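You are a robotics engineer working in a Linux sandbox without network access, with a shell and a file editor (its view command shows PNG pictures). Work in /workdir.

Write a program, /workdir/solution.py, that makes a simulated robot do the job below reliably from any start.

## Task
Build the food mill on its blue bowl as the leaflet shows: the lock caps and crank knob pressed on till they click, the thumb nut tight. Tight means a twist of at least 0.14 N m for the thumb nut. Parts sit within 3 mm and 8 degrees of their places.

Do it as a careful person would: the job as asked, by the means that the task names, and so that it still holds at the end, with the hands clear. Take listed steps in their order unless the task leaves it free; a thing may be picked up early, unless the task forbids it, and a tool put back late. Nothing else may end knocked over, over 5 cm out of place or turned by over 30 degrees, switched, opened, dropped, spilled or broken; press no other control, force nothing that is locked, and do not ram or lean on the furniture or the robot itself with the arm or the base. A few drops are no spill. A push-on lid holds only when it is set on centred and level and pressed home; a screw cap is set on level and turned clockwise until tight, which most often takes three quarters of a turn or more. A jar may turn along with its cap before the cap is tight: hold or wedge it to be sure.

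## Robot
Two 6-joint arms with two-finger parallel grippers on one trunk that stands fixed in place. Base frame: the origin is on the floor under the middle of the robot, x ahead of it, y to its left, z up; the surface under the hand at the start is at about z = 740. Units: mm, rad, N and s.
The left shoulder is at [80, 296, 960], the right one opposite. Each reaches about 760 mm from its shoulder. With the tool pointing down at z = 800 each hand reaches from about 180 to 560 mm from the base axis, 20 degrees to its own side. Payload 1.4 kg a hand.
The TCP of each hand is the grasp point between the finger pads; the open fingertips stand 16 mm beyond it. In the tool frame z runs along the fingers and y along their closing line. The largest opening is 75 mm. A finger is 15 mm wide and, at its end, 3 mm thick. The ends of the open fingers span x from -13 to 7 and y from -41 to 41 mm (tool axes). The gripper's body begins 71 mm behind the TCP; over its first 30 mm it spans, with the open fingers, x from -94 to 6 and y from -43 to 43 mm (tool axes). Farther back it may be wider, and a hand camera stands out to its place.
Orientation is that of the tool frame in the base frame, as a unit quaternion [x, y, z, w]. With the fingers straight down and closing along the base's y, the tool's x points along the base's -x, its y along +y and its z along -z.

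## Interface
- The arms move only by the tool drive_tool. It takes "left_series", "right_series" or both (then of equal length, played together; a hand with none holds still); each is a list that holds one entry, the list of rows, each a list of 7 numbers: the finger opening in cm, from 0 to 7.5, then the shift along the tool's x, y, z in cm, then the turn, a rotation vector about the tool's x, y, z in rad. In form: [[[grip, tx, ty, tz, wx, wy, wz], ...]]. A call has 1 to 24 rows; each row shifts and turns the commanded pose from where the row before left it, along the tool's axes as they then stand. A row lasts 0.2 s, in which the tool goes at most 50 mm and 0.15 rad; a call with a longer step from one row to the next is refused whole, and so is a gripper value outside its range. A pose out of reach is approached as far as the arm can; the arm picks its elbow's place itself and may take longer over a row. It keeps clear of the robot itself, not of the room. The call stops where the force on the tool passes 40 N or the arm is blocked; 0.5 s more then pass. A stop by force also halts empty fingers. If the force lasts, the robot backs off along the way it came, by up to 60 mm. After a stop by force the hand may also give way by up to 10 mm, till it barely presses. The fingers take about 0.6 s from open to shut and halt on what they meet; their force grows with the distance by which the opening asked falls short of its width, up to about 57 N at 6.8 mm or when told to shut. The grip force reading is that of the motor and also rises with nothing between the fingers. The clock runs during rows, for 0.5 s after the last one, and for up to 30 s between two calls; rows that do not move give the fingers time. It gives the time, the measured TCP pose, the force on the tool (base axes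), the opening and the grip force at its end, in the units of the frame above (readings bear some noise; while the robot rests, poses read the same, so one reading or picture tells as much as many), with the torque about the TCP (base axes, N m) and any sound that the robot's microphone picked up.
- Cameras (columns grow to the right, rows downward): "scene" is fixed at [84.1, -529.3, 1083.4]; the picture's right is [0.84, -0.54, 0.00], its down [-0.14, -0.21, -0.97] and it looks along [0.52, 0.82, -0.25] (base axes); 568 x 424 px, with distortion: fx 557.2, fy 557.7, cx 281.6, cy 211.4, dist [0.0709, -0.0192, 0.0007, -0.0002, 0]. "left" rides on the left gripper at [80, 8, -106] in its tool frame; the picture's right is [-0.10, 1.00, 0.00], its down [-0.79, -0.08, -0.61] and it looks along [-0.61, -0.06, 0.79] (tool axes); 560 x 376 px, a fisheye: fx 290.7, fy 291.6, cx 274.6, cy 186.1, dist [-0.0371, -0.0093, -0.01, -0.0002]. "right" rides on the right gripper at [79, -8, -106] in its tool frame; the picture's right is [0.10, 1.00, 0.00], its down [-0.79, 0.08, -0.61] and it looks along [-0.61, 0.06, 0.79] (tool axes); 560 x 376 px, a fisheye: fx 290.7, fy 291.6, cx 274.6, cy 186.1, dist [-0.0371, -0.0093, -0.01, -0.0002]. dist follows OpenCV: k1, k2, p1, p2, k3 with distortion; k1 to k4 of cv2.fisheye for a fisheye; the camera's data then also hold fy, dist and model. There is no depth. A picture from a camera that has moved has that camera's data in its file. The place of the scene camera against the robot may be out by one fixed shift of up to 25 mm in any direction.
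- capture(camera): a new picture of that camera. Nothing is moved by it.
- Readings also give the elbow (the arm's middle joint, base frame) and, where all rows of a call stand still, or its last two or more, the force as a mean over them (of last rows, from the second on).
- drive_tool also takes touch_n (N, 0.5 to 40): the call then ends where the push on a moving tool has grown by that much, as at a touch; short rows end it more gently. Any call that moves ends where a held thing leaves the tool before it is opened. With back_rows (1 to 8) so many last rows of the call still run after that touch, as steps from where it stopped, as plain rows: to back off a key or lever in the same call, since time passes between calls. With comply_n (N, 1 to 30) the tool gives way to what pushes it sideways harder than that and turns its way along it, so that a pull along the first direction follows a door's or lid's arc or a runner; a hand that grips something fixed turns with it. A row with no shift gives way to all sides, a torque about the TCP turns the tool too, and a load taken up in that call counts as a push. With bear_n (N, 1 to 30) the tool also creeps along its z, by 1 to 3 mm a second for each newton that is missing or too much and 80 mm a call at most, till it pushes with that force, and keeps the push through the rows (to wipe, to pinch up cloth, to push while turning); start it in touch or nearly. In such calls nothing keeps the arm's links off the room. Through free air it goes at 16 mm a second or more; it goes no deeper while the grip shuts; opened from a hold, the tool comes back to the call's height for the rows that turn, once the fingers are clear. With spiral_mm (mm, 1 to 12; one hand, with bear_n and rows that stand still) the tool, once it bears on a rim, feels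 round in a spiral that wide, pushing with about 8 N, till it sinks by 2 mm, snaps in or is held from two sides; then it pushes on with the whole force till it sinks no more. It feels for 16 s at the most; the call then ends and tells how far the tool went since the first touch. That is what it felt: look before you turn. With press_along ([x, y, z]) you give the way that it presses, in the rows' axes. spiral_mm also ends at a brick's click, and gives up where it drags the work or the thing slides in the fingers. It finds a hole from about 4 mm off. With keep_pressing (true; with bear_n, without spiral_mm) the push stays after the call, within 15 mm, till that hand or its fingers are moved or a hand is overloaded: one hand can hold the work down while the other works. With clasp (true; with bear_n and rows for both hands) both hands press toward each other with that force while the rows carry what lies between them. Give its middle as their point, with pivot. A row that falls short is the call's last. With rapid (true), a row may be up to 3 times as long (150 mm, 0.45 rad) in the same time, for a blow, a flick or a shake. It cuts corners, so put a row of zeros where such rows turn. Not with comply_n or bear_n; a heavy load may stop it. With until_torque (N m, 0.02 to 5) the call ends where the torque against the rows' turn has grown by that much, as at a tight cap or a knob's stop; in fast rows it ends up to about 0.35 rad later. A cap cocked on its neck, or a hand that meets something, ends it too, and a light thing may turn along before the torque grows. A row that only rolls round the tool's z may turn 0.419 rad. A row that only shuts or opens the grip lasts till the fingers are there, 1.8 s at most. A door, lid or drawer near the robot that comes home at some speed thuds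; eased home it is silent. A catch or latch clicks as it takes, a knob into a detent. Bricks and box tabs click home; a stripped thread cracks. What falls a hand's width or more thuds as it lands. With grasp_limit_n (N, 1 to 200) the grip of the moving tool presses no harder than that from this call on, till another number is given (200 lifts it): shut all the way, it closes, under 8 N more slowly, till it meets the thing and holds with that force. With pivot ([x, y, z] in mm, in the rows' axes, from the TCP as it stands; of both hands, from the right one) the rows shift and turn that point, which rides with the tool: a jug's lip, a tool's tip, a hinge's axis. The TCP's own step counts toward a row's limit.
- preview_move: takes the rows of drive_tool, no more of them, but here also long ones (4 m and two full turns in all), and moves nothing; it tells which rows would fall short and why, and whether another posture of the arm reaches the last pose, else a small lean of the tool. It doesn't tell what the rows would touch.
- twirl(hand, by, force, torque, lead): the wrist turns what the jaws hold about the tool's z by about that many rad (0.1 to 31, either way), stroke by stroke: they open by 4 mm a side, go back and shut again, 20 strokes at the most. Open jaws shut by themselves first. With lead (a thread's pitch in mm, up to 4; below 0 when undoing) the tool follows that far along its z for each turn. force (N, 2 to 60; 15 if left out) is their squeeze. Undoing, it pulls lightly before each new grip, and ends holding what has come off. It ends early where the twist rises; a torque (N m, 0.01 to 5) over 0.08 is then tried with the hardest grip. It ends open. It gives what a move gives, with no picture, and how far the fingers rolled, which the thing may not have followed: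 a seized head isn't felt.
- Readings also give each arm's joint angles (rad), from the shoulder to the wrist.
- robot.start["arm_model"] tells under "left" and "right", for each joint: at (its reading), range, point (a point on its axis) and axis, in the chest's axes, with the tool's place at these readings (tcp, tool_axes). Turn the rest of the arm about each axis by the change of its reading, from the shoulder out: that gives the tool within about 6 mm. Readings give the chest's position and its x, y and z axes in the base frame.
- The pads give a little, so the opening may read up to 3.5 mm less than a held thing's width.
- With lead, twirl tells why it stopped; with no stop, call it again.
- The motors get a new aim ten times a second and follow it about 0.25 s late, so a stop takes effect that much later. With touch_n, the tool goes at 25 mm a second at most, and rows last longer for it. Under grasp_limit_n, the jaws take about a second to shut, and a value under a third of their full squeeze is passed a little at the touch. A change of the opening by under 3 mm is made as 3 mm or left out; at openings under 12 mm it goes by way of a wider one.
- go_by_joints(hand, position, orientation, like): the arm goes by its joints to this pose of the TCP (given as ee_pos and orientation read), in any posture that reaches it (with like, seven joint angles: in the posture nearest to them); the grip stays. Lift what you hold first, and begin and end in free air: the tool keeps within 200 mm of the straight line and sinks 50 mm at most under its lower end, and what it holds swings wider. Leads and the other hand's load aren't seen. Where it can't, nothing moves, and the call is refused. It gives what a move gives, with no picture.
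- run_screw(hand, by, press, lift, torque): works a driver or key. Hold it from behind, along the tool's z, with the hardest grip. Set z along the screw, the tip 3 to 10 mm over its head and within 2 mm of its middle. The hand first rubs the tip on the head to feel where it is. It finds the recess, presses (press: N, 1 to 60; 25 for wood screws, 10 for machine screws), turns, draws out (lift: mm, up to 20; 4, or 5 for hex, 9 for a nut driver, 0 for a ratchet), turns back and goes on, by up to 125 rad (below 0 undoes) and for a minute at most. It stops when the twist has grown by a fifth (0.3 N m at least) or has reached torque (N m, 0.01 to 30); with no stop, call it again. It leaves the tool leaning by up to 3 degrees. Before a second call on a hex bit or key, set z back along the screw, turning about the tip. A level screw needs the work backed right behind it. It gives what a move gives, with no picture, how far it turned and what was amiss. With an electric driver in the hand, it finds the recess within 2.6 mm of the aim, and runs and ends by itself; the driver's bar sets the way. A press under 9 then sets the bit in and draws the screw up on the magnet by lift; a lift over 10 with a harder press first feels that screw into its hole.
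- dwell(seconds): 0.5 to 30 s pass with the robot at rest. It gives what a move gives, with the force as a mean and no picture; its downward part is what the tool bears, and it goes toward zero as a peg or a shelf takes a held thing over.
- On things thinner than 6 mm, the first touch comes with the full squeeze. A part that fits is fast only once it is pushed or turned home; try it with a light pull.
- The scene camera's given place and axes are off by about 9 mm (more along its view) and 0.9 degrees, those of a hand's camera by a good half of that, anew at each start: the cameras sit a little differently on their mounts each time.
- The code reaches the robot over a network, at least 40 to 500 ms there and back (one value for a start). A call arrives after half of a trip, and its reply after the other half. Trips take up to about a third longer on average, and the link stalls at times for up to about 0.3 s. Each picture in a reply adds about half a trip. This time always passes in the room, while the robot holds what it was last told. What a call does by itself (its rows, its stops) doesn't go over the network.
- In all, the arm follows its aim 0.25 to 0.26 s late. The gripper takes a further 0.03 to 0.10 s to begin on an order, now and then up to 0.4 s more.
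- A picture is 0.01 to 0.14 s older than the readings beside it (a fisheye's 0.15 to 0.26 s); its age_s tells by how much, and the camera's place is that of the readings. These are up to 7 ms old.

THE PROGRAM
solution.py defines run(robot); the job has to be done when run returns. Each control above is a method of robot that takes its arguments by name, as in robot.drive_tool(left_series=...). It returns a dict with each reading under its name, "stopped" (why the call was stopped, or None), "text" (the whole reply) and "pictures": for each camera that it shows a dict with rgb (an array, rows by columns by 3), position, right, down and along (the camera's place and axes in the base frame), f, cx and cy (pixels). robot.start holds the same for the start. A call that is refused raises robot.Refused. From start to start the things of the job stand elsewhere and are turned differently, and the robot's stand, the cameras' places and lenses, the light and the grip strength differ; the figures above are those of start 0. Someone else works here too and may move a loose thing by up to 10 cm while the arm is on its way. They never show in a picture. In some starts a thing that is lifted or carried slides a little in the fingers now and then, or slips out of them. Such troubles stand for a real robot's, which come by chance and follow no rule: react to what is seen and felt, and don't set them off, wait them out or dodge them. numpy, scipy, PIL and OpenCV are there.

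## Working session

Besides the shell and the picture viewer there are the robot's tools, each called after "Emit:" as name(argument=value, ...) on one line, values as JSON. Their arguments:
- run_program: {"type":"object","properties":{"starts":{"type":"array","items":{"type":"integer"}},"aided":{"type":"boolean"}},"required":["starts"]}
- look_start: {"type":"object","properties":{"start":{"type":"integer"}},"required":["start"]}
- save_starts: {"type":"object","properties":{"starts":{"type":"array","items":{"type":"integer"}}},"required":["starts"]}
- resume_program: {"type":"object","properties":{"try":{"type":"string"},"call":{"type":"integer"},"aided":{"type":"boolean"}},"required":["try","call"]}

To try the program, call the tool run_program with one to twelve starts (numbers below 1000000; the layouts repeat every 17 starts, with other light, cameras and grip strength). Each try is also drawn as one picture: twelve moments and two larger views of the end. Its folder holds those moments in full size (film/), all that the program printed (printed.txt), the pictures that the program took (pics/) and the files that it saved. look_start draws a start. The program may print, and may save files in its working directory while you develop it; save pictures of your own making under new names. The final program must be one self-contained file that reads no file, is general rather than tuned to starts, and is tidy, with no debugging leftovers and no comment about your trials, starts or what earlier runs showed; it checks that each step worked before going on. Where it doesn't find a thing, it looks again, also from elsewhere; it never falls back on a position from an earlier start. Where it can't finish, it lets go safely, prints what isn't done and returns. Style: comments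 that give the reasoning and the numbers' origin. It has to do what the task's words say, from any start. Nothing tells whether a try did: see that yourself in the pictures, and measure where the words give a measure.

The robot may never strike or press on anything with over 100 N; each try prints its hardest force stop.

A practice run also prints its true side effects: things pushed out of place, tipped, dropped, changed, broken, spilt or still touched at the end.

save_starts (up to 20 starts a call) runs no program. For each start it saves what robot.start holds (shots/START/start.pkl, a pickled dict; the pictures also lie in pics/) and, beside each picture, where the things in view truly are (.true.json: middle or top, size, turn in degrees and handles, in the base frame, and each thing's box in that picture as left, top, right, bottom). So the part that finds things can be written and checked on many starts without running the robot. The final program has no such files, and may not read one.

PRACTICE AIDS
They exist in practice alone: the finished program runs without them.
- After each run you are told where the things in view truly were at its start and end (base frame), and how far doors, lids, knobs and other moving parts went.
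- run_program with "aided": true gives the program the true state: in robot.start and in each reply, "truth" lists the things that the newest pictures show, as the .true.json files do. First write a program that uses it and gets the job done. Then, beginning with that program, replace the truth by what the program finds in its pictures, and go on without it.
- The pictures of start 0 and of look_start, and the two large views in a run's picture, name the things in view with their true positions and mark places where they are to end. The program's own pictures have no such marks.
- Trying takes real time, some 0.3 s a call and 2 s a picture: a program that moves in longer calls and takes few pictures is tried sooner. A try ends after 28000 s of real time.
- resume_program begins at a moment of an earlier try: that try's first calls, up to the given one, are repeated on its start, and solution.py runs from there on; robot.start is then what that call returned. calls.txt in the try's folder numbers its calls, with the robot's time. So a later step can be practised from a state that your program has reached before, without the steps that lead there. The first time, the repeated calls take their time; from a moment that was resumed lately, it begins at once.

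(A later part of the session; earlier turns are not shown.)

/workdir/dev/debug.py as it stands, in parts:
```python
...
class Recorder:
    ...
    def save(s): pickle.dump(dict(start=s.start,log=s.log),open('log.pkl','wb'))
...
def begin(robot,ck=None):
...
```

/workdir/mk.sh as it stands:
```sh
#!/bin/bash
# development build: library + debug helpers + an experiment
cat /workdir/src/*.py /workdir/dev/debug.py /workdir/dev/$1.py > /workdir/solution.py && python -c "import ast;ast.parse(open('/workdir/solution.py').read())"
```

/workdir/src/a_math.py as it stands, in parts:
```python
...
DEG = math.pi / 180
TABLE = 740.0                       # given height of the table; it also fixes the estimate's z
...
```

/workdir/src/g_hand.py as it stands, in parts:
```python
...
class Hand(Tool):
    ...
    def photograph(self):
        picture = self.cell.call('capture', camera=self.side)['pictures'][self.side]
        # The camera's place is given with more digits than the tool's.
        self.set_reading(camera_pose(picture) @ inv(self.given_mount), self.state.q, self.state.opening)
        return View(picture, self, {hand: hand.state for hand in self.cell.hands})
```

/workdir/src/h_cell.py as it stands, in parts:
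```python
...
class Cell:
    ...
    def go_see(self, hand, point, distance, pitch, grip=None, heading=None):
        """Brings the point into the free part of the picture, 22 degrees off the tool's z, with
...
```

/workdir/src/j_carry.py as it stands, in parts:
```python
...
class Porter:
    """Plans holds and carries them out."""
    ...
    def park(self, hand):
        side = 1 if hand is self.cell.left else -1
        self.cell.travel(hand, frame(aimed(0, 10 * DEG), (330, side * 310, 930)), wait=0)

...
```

```bash
cd /workdir; cat > dev/x13.py <<'E'
def run(robot):
    cell=begin(robot); P=Porter(cell); L,R=cell.hands
    try:
        P.park(R)
        for hand,pts in ((L,((340,390,75),(560,370,40),(560,170,75),(340,170,40))),(R,((340,-170,75),(580,-150,40),(560,30,75),(340,30,40)))):
            for x,y,g in pts:
                cell.go_see(hand,np.array([x,y,TABLE]),310,(10 if x>450 else -5)*DEG,g)
                hand.photograph()
            P.park(hand)
    finally: cell.robot.save()
E
./mk.sh x13
```

```text
(no output)
```

Emit:
run_program(starts=[17,18,19,20,21,22,23,24,25], aided=true)

```text
start 17: the program ran to its end; ended at 25 s after 38 calls; force stops 0; side effects: none; picture: runs/023_start17/film.png
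truly, at the start (base frame, mm): mill bowl middle [525.0, 252.0, 771.0], turned -91.0 degrees; mill hopper middle [553.0, 457.0, 786.0], turned -79.0 degrees; sieve disc middle [614.0, -77.0, 754.0], turned -123.0 degrees; mill rotor middle [570.0, 109.0, 790.0], turned -51.0 degrees; rotor spring middle [348.0, 418.0, 750.0], turned 7.0 degrees; spring collar middle [342.0, 238.0, 745.0], turned -31.0 degrees; mill bridge middle [449.0, -15.0, 745.0], turned 49.0 degrees; mill crank middle [382.0, 536.0, 753.0], turned 162.0 degrees; lock cap middle [413.0, 93.0, 748.0], turned 126.0 degrees; lock cap middle [384.0, 294.0, 748.0], turned 119.0 degrees; thumb nut middle [409.0, 190.0, 751.0], turned 179.0 degrees; crank knob middle [300.0, 105.0, 751.0], turned -149.0 degrees; green tin lid middle [321.0, -325.0, 746.0], turned -91.0 degrees; chili tin middle [406.0, -326.0, 764.0], turned -91.0 degrees; orange tin lid middle [322.0, -245.0, 746.0], turned -91.0 degrees; spacer tube middle [318.0, -545.0, 765.0], turned -91.0 degrees
truly, at the end (base frame, mm): mill bowl middle [525.0, 252.0, 771.0], turned -91.0 degrees; mill hopper middle [553.0, 457.0, 786.0], turned -79.0 degrees; sieve disc middle [614.0, -77.0, 754.0], turned -123.0 degrees; mill rotor middle [570.0, 109.0, 790.0], turned -51.0 degrees; rotor spring middle [348.0, 418.0, 750.0], turned 7.0 degrees; spring collar middle [342.0, 238.0, 745.0], turned -31.0 degrees; mill bridge middle [449.0, -15.0, 745.0], turned 49.0 degrees; mill crank middle [382.0, 536.0, 753.0], turned 162.0 degrees; lock cap middle [413.0, 93.0, 748.0], turned 126.0 degrees; lock cap middle [384.0, 294.0, 748.0], turned 119.0 degrees; thumb nut middle [409.0, 190.0, 751.0], turned 179.0 degrees; crank knob middle [300.0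, 105.0, 751.0], turned -149.0 degrees; green tin lid middle [321.0, -325.0, 746.0], turned -91.0 degrees; chili tin middle [406.0, -326.0, 764.0], turned -91.0 degrees; orange tin lid middle [322.0, -245.0, 746.0], turned -91.0 degrees; thyme tin middle [407.0, -246.0, 764.0], turned -91.0 degrees

start 18: the program ran to its end; ended at 38 s after 38 calls; force stops 0; side effects: none; picture: runs/023_start18/film.png
truly, at the start (base frame, mm): mill bowl middle [517.0, 151.0, 771.0], turned -95.0 degrees; mill hopper middle [565.0, 402.0, 786.0], turned 151.0 degrees; sieve disc middle [661.0, -114.0, 754.0], turned 120.0 degrees; mill rotor middle [565.0, -28.0, 790.0], turned -34.0 degrees; rotor spring middle [371.0, 309.0, 750.0], turned 60.0 degrees; spring collar middle [420.0, 287.0, 745.0], turned -24.0 degrees; mill bridge middle [427.0, -141.0, 745.0], turned 49.0 degrees; mill crank middle [360.0, 448.0, 753.0], turned -118.0 degrees; lock cap middle [476.0, 21.0, 748.0], turned 60.0 degrees; lock cap middle [336.0, 255.0, 748.0], turned 20.0 degrees; thumb nut middle [386.0, -106.0, 751.0], turned -135.0 degrees; crank knob middle [358.0, 53.0, 751.0], turned 75.0 degrees; green tin lid middle [356.0, -431.0, 746.0], turned -91.0 degrees; orange tin lid middle [358.0, -351.0, 746.0], turned -91.0 degrees; chili tin middle [441.0, -432.0, 764.0], turned -91.0 degrees; thyme tin middle [443.0, -352.0, 764.0], turned -91.0 degrees
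truly, at the end (base frame, mm): mill bowl middle [517.0, 151.0, 771.0], turned -95.0 degrees; mill hopper middle [565.0, 402.0, 786.0], turned 151.0 degrees; sieve disc middle [661.0, -114.0, 754.0], turned 120.0 degrees; mill rotor middle [565.0, -28.0, 790.0], turned -34.0 degrees; rotor spring middle [371.0, 309.0, 750.0], turned 60.0 degrees; spring collar middle [420.0, 287.0, 745.0], turned -24.0 degrees; mill bridge middle [427.0, -141.0, 745.0], turned 49.0 degrees; mill crank middle [360.0, 448.0, 753.0], turned -118.0 degrees; lock cap middle [476.0, 21.0, 748.0], turned 60.0 degrees; lock cap middle [336.0, 255.0, 748.0], turned 20.0 degrees; thumb nut middle [386.0, -106.0, 751.0], turned -135.0 degrees; crank knob middle [358.0, 53.0, 751.0], turned 75.0 degrees; orange tin lid middle [358.0, -351.0, 746.0], turned -91.0 degrees; red tin lid middle [359.0, -271.0, 746.0], turned -91.0 degrees; thyme tin middle [443.0, -352.0, 764.0], turned -91.0 degrees; annatto tin middle [444.0, -272.0, 764.0], turned -91.0 degrees

start 19: the program ran to its end; ended at 34 s after 38 calls; force stops 0; side effects: none; picture: runs/023_start19/film.png
truly, at the start (base frame, mm): mill bowl middle [560.0, 146.0, 771.0], turned -91.0 degrees; mill hopper middle [589.0, 351.0, 786.0], turned -79.0 degrees; sieve disc middle [653.0, -117.0, 754.0], turned -83.0 degrees; mill rotor middle [598.0, 11.0, 790.0], turned -51.0 degrees; rotor spring middle [368.0, 372.0, 750.0], turned -2.0 degrees; spring collar middle [459.0, 418.0, 745.0], turned -98.0 degrees; mill bridge middle [492.0, -75.0, 745.0], turned -120.0 degrees; mill crank middle [473.0, 244.0, 753.0], turned 38.0 degrees; lock cap middle [326.0, -90.0, 748.0], turned -162.0 degrees; lock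 cap middle [584.0, -71.0, 748.0], turned -166.0 degrees; thumb nut middle [526.0, -172.0, 751.0], turned -27.0 degrees; crank knob middle [404.0, 297.0, 751.0], turned 10.0 degrees; green tin lid middle [356.0, -431.0, 746.0], turned -91.0 degrees; orange tin lid middle [358.0, -351.0, 746.0], turned -91.0 degrees; chili tin middle [441.0, -432.0, 764.0], turned -91.0 degrees; thyme tin middle [443.0, -352.0, 764.0], turned -91.0 degrees
truly, at the end (base frame, mm): mill bowl middle [560.0, 146.0, 771.0], turned -91.0 degrees; mill hopper middle [589.0, 351.0, 786.0], turned -79.0 degrees; sieve disc middle [653.0, -117.0, 754.0], turned -83.0 degrees; mill rotor middle [598.0, 11.0, 790.0], turned -51.0 degrees; rotor spring middle [368.0, 372.0, 750.0], turned -2.0 degrees; spring collar middle [459.0, 418.0, 745.0], turned -98.0 degrees; mill bridge middle [492.0, -75.0, 745.0], turned -120.0 degrees; mill crank middle [473.0, 244.0, 753.0], turned 38.0 degrees; lock cap middle [326.0, -90.0, 748.0], turned -162.0 degrees; lock cap middle [584.0, -71.0, 748.0], turned -166.0 degrees; thumb nut middle [526.0, -172.0, 751.0], turned -27.0 degrees; crank knob middle [404.0, 297.0, 751.0], turned 10.0 degrees; orange tin lid middle [358.0, -351.0, 746.0], turned -91.0 degrees; red tin lid middle [359.0, -271.0, 746.0], turned -91.0 degrees; thyme tin middle [443.0, -352.0, 764.0], turned -91.0 degrees; annatto tin middle [444.0, -272.0, 764.0], turned -91.0 degrees

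start 20: the program ran to its end; ended at 28 s after 38 calls; force stops 0; side effects: none; picture: runs/023_start20/film.png
truly, at the start (base frame, mm): mill bowl middle [527.0, 228.0, 771.0], turned 48.0 degrees; mill hopper middle [628.0, 386.0, 786.0], turned -13.0 degrees; sieve disc middle [715.0, -166.0, 754.0], turned -44.0 degrees; mill rotor middle [639.0, -33.0, 790.0], turned -86.0 degrees; rotor spring middle [440.0, 148.0, 750.0], turned 22.0 degrees; spring collar middle [395.0, 298.0, 745.0], turned -112.0 degrees; mill bridge middle [444.0, -101.0, 745.0], turned 52.0 degrees; mill crank middle [435.0, 378.0, 753.0], turned 120.0 degrees; lock cap middle [442.0, -175.0, 748.0], turned -172.0 degrees; lock cap middle [425.0, 200.0, 748.0], turned -131.0 degrees; thumb nut middle [456.0, 59.0, 751.0], turned -114.0 degrees; crank knob middle [536.0, -6.0, 751.0], turned -46.0 degrees; green tin lid middle [427.0, -431.0, 746.0], turned -91.0 degrees; orange tin lid middle [428.0, -351.0, 746.0], turned -91.0 degrees; red tin lid middle [430.0, -271.0, 746.0], turned -91.0 degrees; chili tin middle [512.0, -432.0, 764.0], turned -91.0 degrees
truly, at the end (base frame, mm): mill bowl middle [527.0, 228.0, 771.0], turned 48.0 degrees; mill hopper middle [628.0, 386.0, 786.0], turned -13.0 degrees; sieve disc middle [715.0, -166.0, 754.0], turned -44.0 degrees; mill rotor middle [639.0, -33.0, 790.0], turned -86.0 degrees; rotor spring middle [440.0, 148.0, 750.0], turned 22.0 degrees; spring collar middle [395.0, 298.0, 745.0], turned -112.0 degrees; mill bridge middle [444.0, -101.0, 745.0], turned 52.0 degrees; mill crank middle [435.0, 378.0, 753.0], turned 120.0 degrees; lock cap middle [442.0, -175.0, 748.0], turned -172.0 degrees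; lock cap middle [425.0, 200.0, 748.0], turned -131.0 degrees; thumb nut middle [456.0, 59.0, 751.0], turned -114.0 degrees; crank knob middle [536.0, -6.0, 751.0], turned -46.0 degrees; orange tin lid middle [428.0, -351.0, 746.0], turned -91.0 degrees; red tin lid middle [430.0, -271.0, 746.0], turned -91.0 degrees; green tin lid middle [427.0, -431.0, 746.0], turned -91.0 degrees; thyme tin middle [513.0, -352.0, 764.0], turned -91.0 degrees

start 21: the program ran to its end; ended at 33 s after 38 calls; force stops 0; side effects: none; picture: runs/023_start21/film.png
truly, at the start (base frame, mm): mill bowl middle [561.0, 209.0, 771.0], turned -68.0 degrees; mill hopper middle [624.0, 386.0, 786.0], turned -79.0 degrees; sieve disc middle [636.0, -104.0, 754.0], turned 42.0 degrees; mill rotor middle [495.0, -54.0, 790.0], turned -135.0 degrees; rotor spring middle [502.0, 317.0, 750.0], turned 2.0 degrees; spring collar middle [494.0, 79.0, 745.0], turned -9.0 degrees; mill bridge middle [404.0, -101.0, 745.0], turned 138.0 degrees; mill crank middle [410.0, 323.0, 753.0], turned -44.0 degrees; lock cap middle [415.0, 51.0, 748.0], turned -160.0 degrees; lock cap middle [558.0, -2.0, 748.0], turned -54.0 degrees; thumb nut middle [465.0, 137.0, 751.0], turned -6.0 degrees; crank knob middle [512.0, 28.0, 751.0], turned 144.0 degrees; red tin lid middle [394.0, -235.0, 746.0], turned -91.0 degrees; annatto tin middle [479.0, -237.0, 764.0], turned -91.0 degrees; orange tin lid middle [393.0, -315.0, 746.0], turned -91.0 degrees; thyme tin middle [478.0, -317.0, 764.0], turned -91.0 degrees
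truly, at the end (base frame, mm): mill bowl middle [561.0, 209.0, 771.0], turned -68.0 degrees; mill hopper middle [624.0, 386.0, 786.0], turned -79.0 degrees; sieve disc middle [636.0, -104.0, 754.0], turned 42.0 degrees; mill rotor middle [495.0, -54.0, 790.0], turned -135.0 degrees; rotor spring middle [502.0, 317.0, 750.0], turned 2.0 degrees; spring collar middle [494.0, 79.0, 745.0], turned -9.0 degrees; mill bridge middle [404.0, -101.0, 745.0], turned 138.0 degrees; mill crank middle [410.0, 323.0, 753.0], turned -44.0 degrees; lock cap middle [415.0, 51.0, 748.0], turned -160.0 degrees; lock cap middle [558.0, -2.0, 748.0], turned -54.0 degrees; thumb nut middle [465.0, 137.0, 751.0], turned -6.0 degrees; crank knob middle [512.0, 28.0, 751.0], turned 144.0 degrees; orange tin lid middle [393.0, -315.0, 746.0], turned -91.0 degrees; red tin lid middle [394.0, -235.0, 746.0], turned -91.0 degrees; green tin lid middle [392.0, -395.0, 746.0], turned -91.0 degrees; thyme tin middle [478.0, -317.0, 764.0], turned -91.0 degrees

start 22: the program ran to its end; ended at 43 s after 38 calls; force stops 0; side effects: none; picture: runs/023_start22/film.png
truly, at the start (base frame, mm): mill bowl middle [539.0, 165.0, 771.0], turned -91.0 degrees; mill hopper middle [480.0, 399.0, 786.0], turned -154.0 degrees; sieve disc middle [656.0, -142.0, 754.0], turned 159.0 degrees; mill rotor middle [609.0, 1.0, 790.0], turned -47.0 degrees; rotor spring middle [398.0, 203.0, 750.0], turned 82.0 degrees; spring collar middle [324.0, 353.0, 745.0], turned 41.0 degrees; mill bridge middle [451.0, -49.0, 745.0], turned -106.0 degrees; mill crank middle [350.0, 283.0, 753.0], turned 42.0 degrees; lock cap middle [365.0, 111.0, 748.0], turned -169.0 degrees; lock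 cap middle [348.0, -31.0, 748.0], turned -107.0 degrees; thumb nut middle [357.0, -118.0, 751.0], turned -101.0 degrees; crank knob middle [334.0, 78.0, 751.0], turned 105.0 degrees; green tin lid middle [356.0, -431.0, 746.0], turned -91.0 degrees; orange tin lid middle [358.0, -351.0, 746.0], turned -91.0 degrees; chili tin middle [441.0, -432.0, 764.0], turned -91.0 degrees; thyme tin middle [443.0, -352.0, 764.0], turned -91.0 degrees
truly, at the end (base frame, mm): mill bowl middle [539.0, 165.0, 771.0], turned -91.0 degrees; mill hopper middle [480.0, 399.0, 786.0], turned -154.0 degrees; sieve disc middle [656.0, -142.0, 754.0], turned 159.0 degrees; mill rotor middle [609.0, 1.0, 790.0], turned -47.0 degrees; rotor spring middle [398.0, 203.0, 750.0], turned 82.0 degrees; spring collar middle [324.0, 353.0, 745.0], turned 41.0 degrees; mill bridge middle [451.0, -49.0, 745.0], turned -106.0 degrees; mill crank middle [350.0, 283.0, 753.0], turned 42.0 degrees; lock cap middle [365.0, 111.0, 748.0], turned -169.0 degrees; lock cap middle [348.0, -31.0, 748.0], turned -107.0 degrees; thumb nut middle [357.0, -118.0, 751.0], turned -101.0 degrees; crank knob middle [334.0, 78.0, 751.0], turned 105.0 degrees; orange tin lid middle [358.0, -351.0, 746.0], turned -91.0 degrees; red tin lid middle [359.0, -271.0, 746.0], turned -91.0 degrees; thyme tin middle [443.0, -352.0, 764.0], turned -91.0 degrees; annatto tin middle [444.0, -272.0, 764.0], turned -91.0 degrees

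start 23: the program ran to its end; ended at 28 s after 38 calls; force stops 0; side effects: none; picture: runs/023_start23/film.png
truly, at the start (base frame, mm): mill bowl middle [533.0, 149.0, 771.0], turned -98.0 degrees; mill hopper middle [609.0, 393.0, 786.0], turned 26.0 degrees; sieve disc middle [615.0, -153.0, 754.0], turned 49.0 degrees; mill rotor middle [632.0, -22.0, 790.0], turned -49.0 degrees; rotor spring middle [451.0, 306.0, 750.0], turned 145.0 degrees; spring collar middle [372.0, 106.0, 745.0], turned -70.0 degrees; mill bridge middle [461.0, -33.0, 745.0], turned -93.0 degrees; mill crank middle [381.0, 242.0, 753.0], turned 179.0 degrees; lock cap middle [486.0, -138.0, 748.0], turned 135.0 degrees; lock cap middle [516.0, -162.0, 748.0], turned -57.0 degrees; thumb nut middle [490.0, -200.0, 751.0], turned -153.0 degrees; crank knob middle [372.0, 38.0, 751.0], turned -60.0 degrees; red tin lid middle [359.0, -271.0, 746.0], turned -91.0 degrees; annatto tin middle [444.0, -272.0, 764.0], turned -91.0 degrees; orange tin lid middle [358.0, -351.0, 746.0], turned -91.0 degrees; thyme tin middle [443.0, -352.0, 764.0], turned -91.0 degrees
truly, at the end (base frame, mm): mill bowl middle [533.0, 149.0, 771.0], turned -98.0 degrees; mill hopper middle [609.0, 393.0, 786.0], turned 26.0 degrees; sieve disc middle [615.0, -153.0, 754.0], turned 49.0 degrees; mill rotor middle [632.0, -22.0, 790.0], turned -49.0 degrees; rotor spring middle [451.0, 306.0, 750.0], turned 145.0 degrees; spring collar middle [372.0, 106.0, 745.0], turned -70.0 degrees; mill bridge middle [461.0, -33.0, 745.0], turned -93.0 degrees; mill crank middle [381.0, 242.0, 753.0], turned 179.0 degrees; lock cap middle [486.0, -138.0, 748.0], turned 135.0 degrees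; lock cap middle [516.0, -162.0, 748.0], turned -57.0 degrees; thumb nut middle [490.0, -200.0, 751.0], turned -153.0 degrees; crank knob middle [372.0, 38.0, 751.0], turned -60.0 degrees; orange tin lid middle [358.0, -351.0, 746.0], turned -91.0 degrees; red tin lid middle [359.0, -271.0, 746.0], turned -91.0 degrees; thyme tin middle [443.0, -352.0, 764.0], turned -91.0 degrees; annatto tin middle [444.0, -272.0, 764.0], turned -91.0 degrees

start 24: the program ran to its end; ended at 37 s after 38 calls; force stops 0; side effects: none; picture: runs/023_start24/film.png
truly, at the start (base frame, mm): mill bowl middle [488.0, 225.0, 771.0], turned -104.0 degrees; mill hopper middle [546.0, 453.0, 786.0], turned 45.0 degrees; sieve disc middle [574.0, -86.0, 754.0], turned 67.0 degrees; mill rotor middle [528.0, 81.0, 790.0], turned -51.0 degrees; rotor spring middle [313.0, 345.0, 750.0], turned -172.0 degrees; spring collar middle [399.0, 399.0, 745.0], turned -108.0 degrees; mill bridge middle [410.0, 3.0, 745.0], turned -101.0 degrees; mill crank middle [420.0, 349.0, 753.0], turned 55.0 degrees; lock cap middle [477.0, -100.0, 748.0], turned 41.0 degrees; lock cap middle [262.0, 109.0, 748.0], turned 75.0 degrees; thumb nut middle [345.0, 111.0, 751.0], turned 18.0 degrees; crank knob middle [390.0, 483.0, 751.0], turned -162.0 degrees; red tin lid middle [288.0, -200.0, 746.0], turned -91.0 degrees; annatto tin middle [373.0, -201.0, 764.0], turned -91.0 degrees; orange tin lid middle [287.0, -280.0, 746.0], turned -91.0 degrees; thyme tin middle [372.0, -281.0, 764.0], turned -91.0 degrees
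truly, at the end (base frame, mm): mill bowl middle [488.0, 225.0, 771.0], turned -104.0 degrees; mill hopper middle [546.0, 453.0, 786.0], turned 45.0 degrees; sieve disc middle [574.0, -86.0, 754.0], turned 67.0 degrees; mill rotor middle [528.0, 81.0, 790.0], turned -51.0 degrees; rotor spring middle [313.0, 345.0, 750.0], turned -172.0 degrees; spring collar middle [399.0, 399.0, 745.0], turned -108.0 degrees; mill bridge middle [410.0, 3.0, 745.0], turned -101.0 degrees; mill crank middle [420.0, 349.0, 753.0], turned 55.0 degrees; lock cap middle [477.0, -100.0, 748.0], turned 41.0 degrees; lock cap middle [262.0, 109.0, 748.0], turned 75.0 degrees; thumb nut middle [345.0, 111.0, 751.0], turned 18.0 degrees; crank knob middle [390.0, 483.0, 751.0], turned -162.0 degrees; thyme tin middle [372.0, -281.0, 764.0], turned -91.0 degrees; chili tin middle [371.0, -361.0, 764.0], turned -91.0 degrees; orange tin lid middle [287.0, -280.0, 746.0], turned -91.0 degrees; green tin lid middle [286.0, -360.0, 746.0], turned -91.0 degrees

start 25: the program ran to its end; ended at 28 s after 38 calls; force stops 0; side effects: none; picture: runs/023_start25/film.png
truly, at the start (base frame, mm): mill bowl middle [514.0, 116.0, 771.0], turned -92.0 degrees; mill hopper middle [561.0, 349.0, 786.0], turned -138.0 degrees; sieve disc middle [570.0, -169.0, 754.0], turned 142.0 degrees; mill rotor middle [564.0, -33.0, 790.0], turned -40.0 degrees; rotor spring middle [423.0, -223.0, 750.0], turned 115.0 degrees; spring collar middle [301.0, -192.0, 745.0], turned 59.0 degrees; mill bridge middle [399.0, -77.0, 745.0], turned 37.0 degrees; mill crank middle [345.0, 335.0, 753.0], turned -126.0 degrees; lock cap middle [474.0, 242.0, 748.0], turned -11.0 degrees;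 lock cap middle [305.0, 142.0, 748.0], turned -88.0 degrees; thumb nut middle [343.0, 16.0, 751.0], turned 59.0 degrees; crank knob middle [387.0, 216.0, 751.0], turned -70.0 degrees; red tin lid middle [324.0, -306.0, 746.0], turned -91.0 degrees; annatto tin middle [409.0, -307.0, 764.0], turned -91.0 degrees; orange tin lid middle [322.0, -386.0, 746.0], turned -91.0 degrees; thyme tin middle [407.0, -387.0, 764.0], turned -91.0 degrees
truly, at the end (base frame, mm): mill bowl middle [514.0, 116.0, 771.0], turned -92.0 degrees; mill hopper middle [561.0, 349.0, 786.0], turned -138.0 degrees; sieve disc middle [570.0, -169.0, 754.0], turned 142.0 degrees; mill rotor middle [529.0, -103.0, 790.0], turned -33.0 degrees; rotor spring middle [423.0, -223.0, 750.0], turned 115.0 degrees; spring collar middle [301.0, -192.0, 745.0], turned 59.0 degrees; mill bridge middle [399.0, -77.0, 745.0], turned 37.0 degrees; mill crank middle [345.0, 335.0, 753.0], turned -126.0 degrees; lock cap middle [474.0, 242.0, 748.0], turned -11.0 degrees; lock cap middle [305.0, 142.0, 748.0], turned -88.0 degrees; thumb nut middle [343.0, 16.0, 751.0], turned 59.0 degrees; crank knob middle [387.0, 216.0, 751.0], turned -70.0 degrees; red tin lid middle [324.0, -306.0, 746.0], turned -91.0 degrees; annatto tin middle [409.0, -307.0, 764.0], turned -91.0 degrees; orange tin lid middle [322.0, -386.0, 746.0], turned -91.0 degrees; thyme tin middle [407.0, -387.0, 764.0], turned -91.0 degrees
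```

```bash
cd /workdir && ls && wc -l src/*.py dev/*.py && cat mk.sh && cat src/a_math.py src/b_solids.py
```

```text
ba.pkl
crop.py
dev
fing.pkl
lg.py
lib.py
mk.sh
mock.py
ov.py
pics
rows.pkl
runs
shots
solution.py
src
start0
t1.py
t10.py
t11.py
t12.py
t13.py
t14.py
t15.py
t16.py
t17.py
t18.py
t19.py
t2.py
t20.py
t21.py
t3.py
t4.py
t5.py
t6.py
t7.py
t8.py
t9.py
tab.py
v
   119 src/a_math.py
   171 src/b_solids.py
    91 src/c_parts.py
   183 src/d_sight.py
    86 src/e_kin.py
   149 src/f_belief.py
   164 src/g_hand.py
   154 src/h_cell.py
   228 src/j_carry.py
    56 dev/base.py
    31 dev/base2.py
    80 dev/cal0.py
   124 dev/debug.py
    16 dev/e1.py
    34 dev/e2.py
    27 dev/e3.py
    25 dev/e4.py
    23 dev/e5.py
   108 dev/geo.py
    29 dev/kin.py
    28 dev/shapes_p.py
    28 dev/x1.py
    32 dev/x10.py
    35 dev/x11.py
    44 dev/x12.py
    10 dev/x13.py
    30 dev/x2.py
    24 dev/x3.py
    31 dev/x4.py
    20 dev/x5.py
    26 dev/x6.py
    32 dev/x7.py
    22 dev/x8.py
    13 dev/x9.py
  2273 total
#!/bin/bash
# development build: library + debug helpers + an experiment
cat /workdir/src/*.py /workdir/dev/debug.py /workdir/dev/$1.py > /workdir/solution.py && python -c "import ast;ast.parse(open('/workdir/solution.py').read())"
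import itertools
import math

import cv2
import numpy as np
from scipy.spatial import ConvexHull

# ----------------------------------------------------------------------------------------------
# Frames. Lengths are mm and angles rad; a pose is a 4x4 matrix; a twist is (shift, turn).
# ----------------------------------------------------------------------------------------------

DEG = math.pi / 180
TABLE = 740.0                       # given height of the table; it also fixes the estimate's z
UP = np.array([0.0, 0.0, 1.0])
EYE3 = np.eye(3)


def rot(turn):
    return cv2.Rodrigues(np.asarray(turn, float).reshape(3, 1))[0]


def turn_of(R):
    """Rotation vector of a rotation matrix."""
    w = np.array([R[2, 1] - R[1, 2], R[0, 2] - R[2, 0], R[1, 0] - R[0, 1]]) / 2
    sine, cosine = math.sqrt(w @ w), (R[0, 0] + R[1, 1] + R[2, 2] - 1) / 2
    if cosine < -0.9:
        return cv2.Rodrigues(np.ascontiguousarray(R))[0].ravel()
    return w * (math.atan2(sine, cosine) / sine) if sine > 1e-12 else w


def rot_x(a):
    return rot((a, 0, 0))


def rot_y(a):
    return rot((0, a, 0))


def rot_z(a):
    return rot((0, 0, a))


def quaternion_matrix(q):
    v, w = np.asarray(q[:3], float), q[3]
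    return rot(unit(v) * 2 * math.atan2(norm(v), w))


def norm(v):
    return np.linalg.norm(v, axis=-1)


def unit(v):
    v = np.asarray(v, float)
    return v / np.maximum(norm(v), 1e-12)[..., None]


def cross(a, b):
    return np.array([a[1] * b[2] - a[2] * b[1], a[2] * b[0] - a[0] * b[2], a[0] * b[1] - a[1] * b[0]])


def skew(v):
    return np.array([[0, -v[2], v[1]], [v[2], 0, -v[0]], [-v[1], v[0], 0]])


def wrap(a, period=2 * math.pi):
    return (a + period / 2) % period - period / 2


def frame(R=EYE3, p=(0, 0, 0)):
    T = np.eye(4)
    T[:3, :3], T[:3, 3] = R, p
    return T


def shift(x=0.0, y=0.0, z=0.0):
    return frame(EYE3, (x, y, z))


def inv(T):
    return frame(T[:3, :3].T, -T[:3, :3].T @ T[:3, 3])


def apply(T, X):
    return np.asarray(X, float) @ T[:3, :3].T + T[:3, 3]


def pose_of(twist):
    return frame(rot(twist[3:]), twist[:3])


def twist_of(T):
    return np.concatenate([T[:3, 3], turn_of(T[:3, :3])])


def adjoint(T):
    """Carries a twist given in frame T into T's parent frame."""
    A = np.zeros((6, 6))
    A[:3, :3] = A[3:, 3:] = T[:3, :3]
    A[:3, 3:] = skew(T[:3, 3]) @ T[:3, :3]
    return A


def yaw_of(T):
    return math.atan2(T[1, 0], T[0, 0])


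def tilt_of(T):
    return math.acos(min(1.0, max(-1.0, T[2, 2])))


def angle_between(a, b):
    return math.acos(min(1.0, max(-1.0, float(unit(a) @ unit(b)))))


def spreads(mm, degrees):
    """Standard deviations of a twist from one value or three for each of its halves."""
    return np.concatenate([np.ones(3) * mm, np.ones(3) * degrees * DEG])


# ----------------------------------------------------------------------------------------------
# Solids. Each can list the edges that an eye may see, tell which rays it blocks, and give the
# distance of points from it. So one model serves both for seeing and for keeping clear.
# ----------------------------------------------------------------------------------------------

def sample_line(a, b, gap):
    """Evenly spaced points on a segment, with their tangents."""
    a, b = np.asarray(a, float), np.asarray(b, float)
    n = max(1, int(round(norm(b - a) / gap)))
    return a + ((np.arange(n) + 0.5) / n)[:, None] * (b - a), np.tile(unit(b - a), (n, 1))


def sample_circle(x, y, z, r, gap):
    n = int(np.clip(2 * math.pi * r / gap, 12, 96))
    a = (np.arange(n) + 0.5) * 2 * math.pi / n
    return (np.column_stack([x + r * np.cos(a), y + r * np.sin(a), np.full(n, z)]),
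            np.column_stack([-np.sin(a), np.cos(a), np.zeros(n)]))


class Lathe:
    """A closed (radius, height) profile turned about a vertical axis."""

    def __init__(self, profile, at=(0, 0), soft=()):
        self.corners = np.array(profile, float)
        self.at = np.array([at[0], at[1], 0.0])
        self.soft = soft            # corners that show no edge
        a, b = self.corners, np.roll(self.corners, -1, 0)
        off_axis = a[:, 0] + b[:, 0] > 0
        self.a, self.b = a[off_axis], b[off_axis]

    def hull_points(self):
        return np.vstack([sample_circle(*self.at[:2], z, r, 1e3)[0] for r, z in self.corners])

    def edges(self, eye, gap):
        found = [sample_circle(*self.at[:2], z, r, gap) for i, (r, z) in enumerate(self.corners)
                 if r > 0 and i not in self.soft]
        e = eye - self.at
        bearing, away = math.atan2(e[1], e[0]), max(math.hypot(e[0], e[1]), 1e-6)
        for (r0, z0), (r1, z1) in zip(self.a, self.b):
            if z1 - z0 < 1.5:
                continue
            # An outer wall's outline runs where the line of sight grazes its cone.
            cosine = (r0 + (e[2] - z0) * (r1 - r0) / (z1 - z0)) / away
            if abs(cosine) < 1:
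                for a in (bearing + math.acos(cosine), bearing - math.acos(cosine)):
                    ray = np.array([math.cos(a), math.sin(a), 0])
                    found.append(sample_line(self.at + r0 * ray + z0 * UP, self.at + r1 * ray + z1 * UP, gap))
        return found

    def blocks(self, origin, direction, length):
        ox, oy, oz = (origin - self.at).T[:, :, None]
        dx, dy, dz = direction.T[:, :, None]
        (r0, z0), (r1, z1) = self.a.T, self.b.T
        flat, far = z0 == z1, length[:, None]
        near = 0.4                  # so that a point isn't hidden by its own surface
        with np.errstate(all='ignore'):
            t = (z0[flat] - oz) / dz
            r = np.hypot(ox + t * dx, oy + t * dy)
            hit = ((t > near) & (t < far) & ((r - r0[flat]) * (r - r1[flat]) < 0)).any(1)
            r0, z0, r1, z1 = r0[~flat], z0[~flat], r1[~flat], z1[~flat]
            slope = (r1 - r0) / (z1 - z0)
            m, n = r0 + slope * (oz - z0), slope * dz
            a, b, c = dx * dx + dy * dy - n * n, ox * dx + oy * dy - m * n, ox * ox + oy * oy - m * m
            # A ray that only grazes (chord under 0.8 mm) belongs to the outline.
            root = np.sqrt(np.where(b * b - a * c > (near * a) ** 2, b * b - a * c, np.nan))
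            for t in ((root - b) / a, (-root - b) / a):
                z = oz + t * dz
                hit |= ((t > near) & (t < far) & ((z - z0) * (z - z1) < 0)).any(1)
        return hit

    def distance(self, X):
        X = X - self.at
        p = np.column_stack([np.hypot(X[:, 0], X[:, 1]), X[:, 2]])[:, None]
        side, to = self.b - self.a, p - self.a
        t = np.clip((to * side).sum(2) / (side * side).sum(1), 0, 1)
        d = norm(to - t[..., None] * side).min(1)
        with np.errstate(all='ignore'):
            level = to[..., 1] / side[:, 1]
            crossings = (((self.a[:, 1] > p[..., 1]) != (self.b[:, 1] > p[..., 1]))
                         & (level * side[:, 0] > to[..., 0])).sum(1)
        return np.where(crossings % 2 == 1, -d, d)


class Hull:
    """The convex hull of some points; its visible edges are given as segments and circles."""

    def __init__(self, points, lines=(), circles=(), grow=0.0):
        self.points, self.lines, self.circles = np.array(points, float), lines, circles
        planes = ConvexHull(self.points).equations
        planes = planes[np.unique(planes.round(5), axis=0, return_index=True)[1]]
        self.normals, self.offsets = planes[:, :3], grow - planes[:, 3]

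    def hull_points(self):
        return self.points

    def edges(self, eye, gap):
        return ([sample_line(a, b, gap) for a, b in self.lines]
                + [sample_circle(*circle, gap) for circle in self.circles])

    def blocks(self, origin, direction, length):
        rate = direction @ self.normals.T
        rate[np.abs(rate) < 1e-9] = 1e-9
        t = (self.offsets + 1e-6 - origin @ self.normals.T) / rate
        enters = np.maximum(np.where(rate < 0, t, -np.inf).max(1), 0)
        return np.minimum(np.where(rate > 0, t, np.inf).min(1), length) > enters + 0.4

    def distance(self, X):
        """Exact in front of a face, too small (so on the safe side) off a corner."""
        return (X @ self.normals.T - self.offsets).max(1)


def prism(outline, z0, z1, holes=(), seams=()):
    """A convex outline drawn up from z0 to z1. Seams are sides that merge into another solid."""
    lines = []
    for i, a in enumerate(outline):
        b = outline[(i + 1) % len(outline)]
        if i not in seams:
            lines += [((*a, z0), (*b, z0)), ((*a, z1), (*b, z1))]
            if (i - 1) % len(outline) not in seams:
                lines.append(((*a, z0), (*a, z1)))
    return Hull([(*a, z) for a in outline for z in (z0, z1)], lines, [(x, 0, z1, r) for x, r in holes])


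def bar(x0, x1, half, z0, z1, holes=(), seams=()):
    """A box along x; its sides 1 and 3 are the ends at x1 and x0."""
    return prism([(x0, -half), (x1, -half), (x1, half), (x0, half)], z0, z1, holes, seams)


def rod(r, z0, z1, at=(0, 0), soft=()):
    return Lathe([(0, z0), (r, z0), (r, z1), (0, z1)], at, soft)


def tube(bore, r, z0, z1):
    return Lathe([(bore, z0), (r, z0), (r, z1), (bore, z1)])


class Shape:
    """A union of solids."""

    def __init__(self, *solids):
        self.solids = solids
        self.points = np.vstack([s.hull_points() for s in solids])
        low, high = self.points.min(0), self.points.max(0)
        self.middle, self.height = (low + high) / 2, high[2]
        self.radius = norm(self.points - self.middle).max()
        self.spread = norm(self.points[:, :2] - self.middle[:2]).max()

    def edges(self, eye, gap):
        found = [e for s in self.solids for e in s.edges(eye, gap)]
        return np.vstack([e[0] for e in found]), np.vstack([e[1] for e in found])

    def hides(self, X, eye):
        """Which of the points X the shape hides from the eye (all in the shape's frame)."""
        length = norm(eye - X)
        direction = (eye - X) / length[:, None]
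        along = np.clip(((self.middle - X) * direction).sum(1), 0, length)
        near = np.flatnonzero(norm(X + along[:, None] * direction - self.middle) < self.radius + 2)
        hidden = np.zeros(len(X), bool)
        for solid in self.solids:
            if len(near):
                hit = solid.blocks(X[near], direction[near], length[near])
                hidden[near[hit]] = True
                near = near[~hit]
        return hidden

    def clearance(self, X, enough):
        """Least distance of the points X from the shape, up to 'enough'."""
        X = X[norm(X - self.middle) < self.radius + enough]
        return min([enough] + [s.distance(X).min() for s in self.solids]) if len(X) else enough
```

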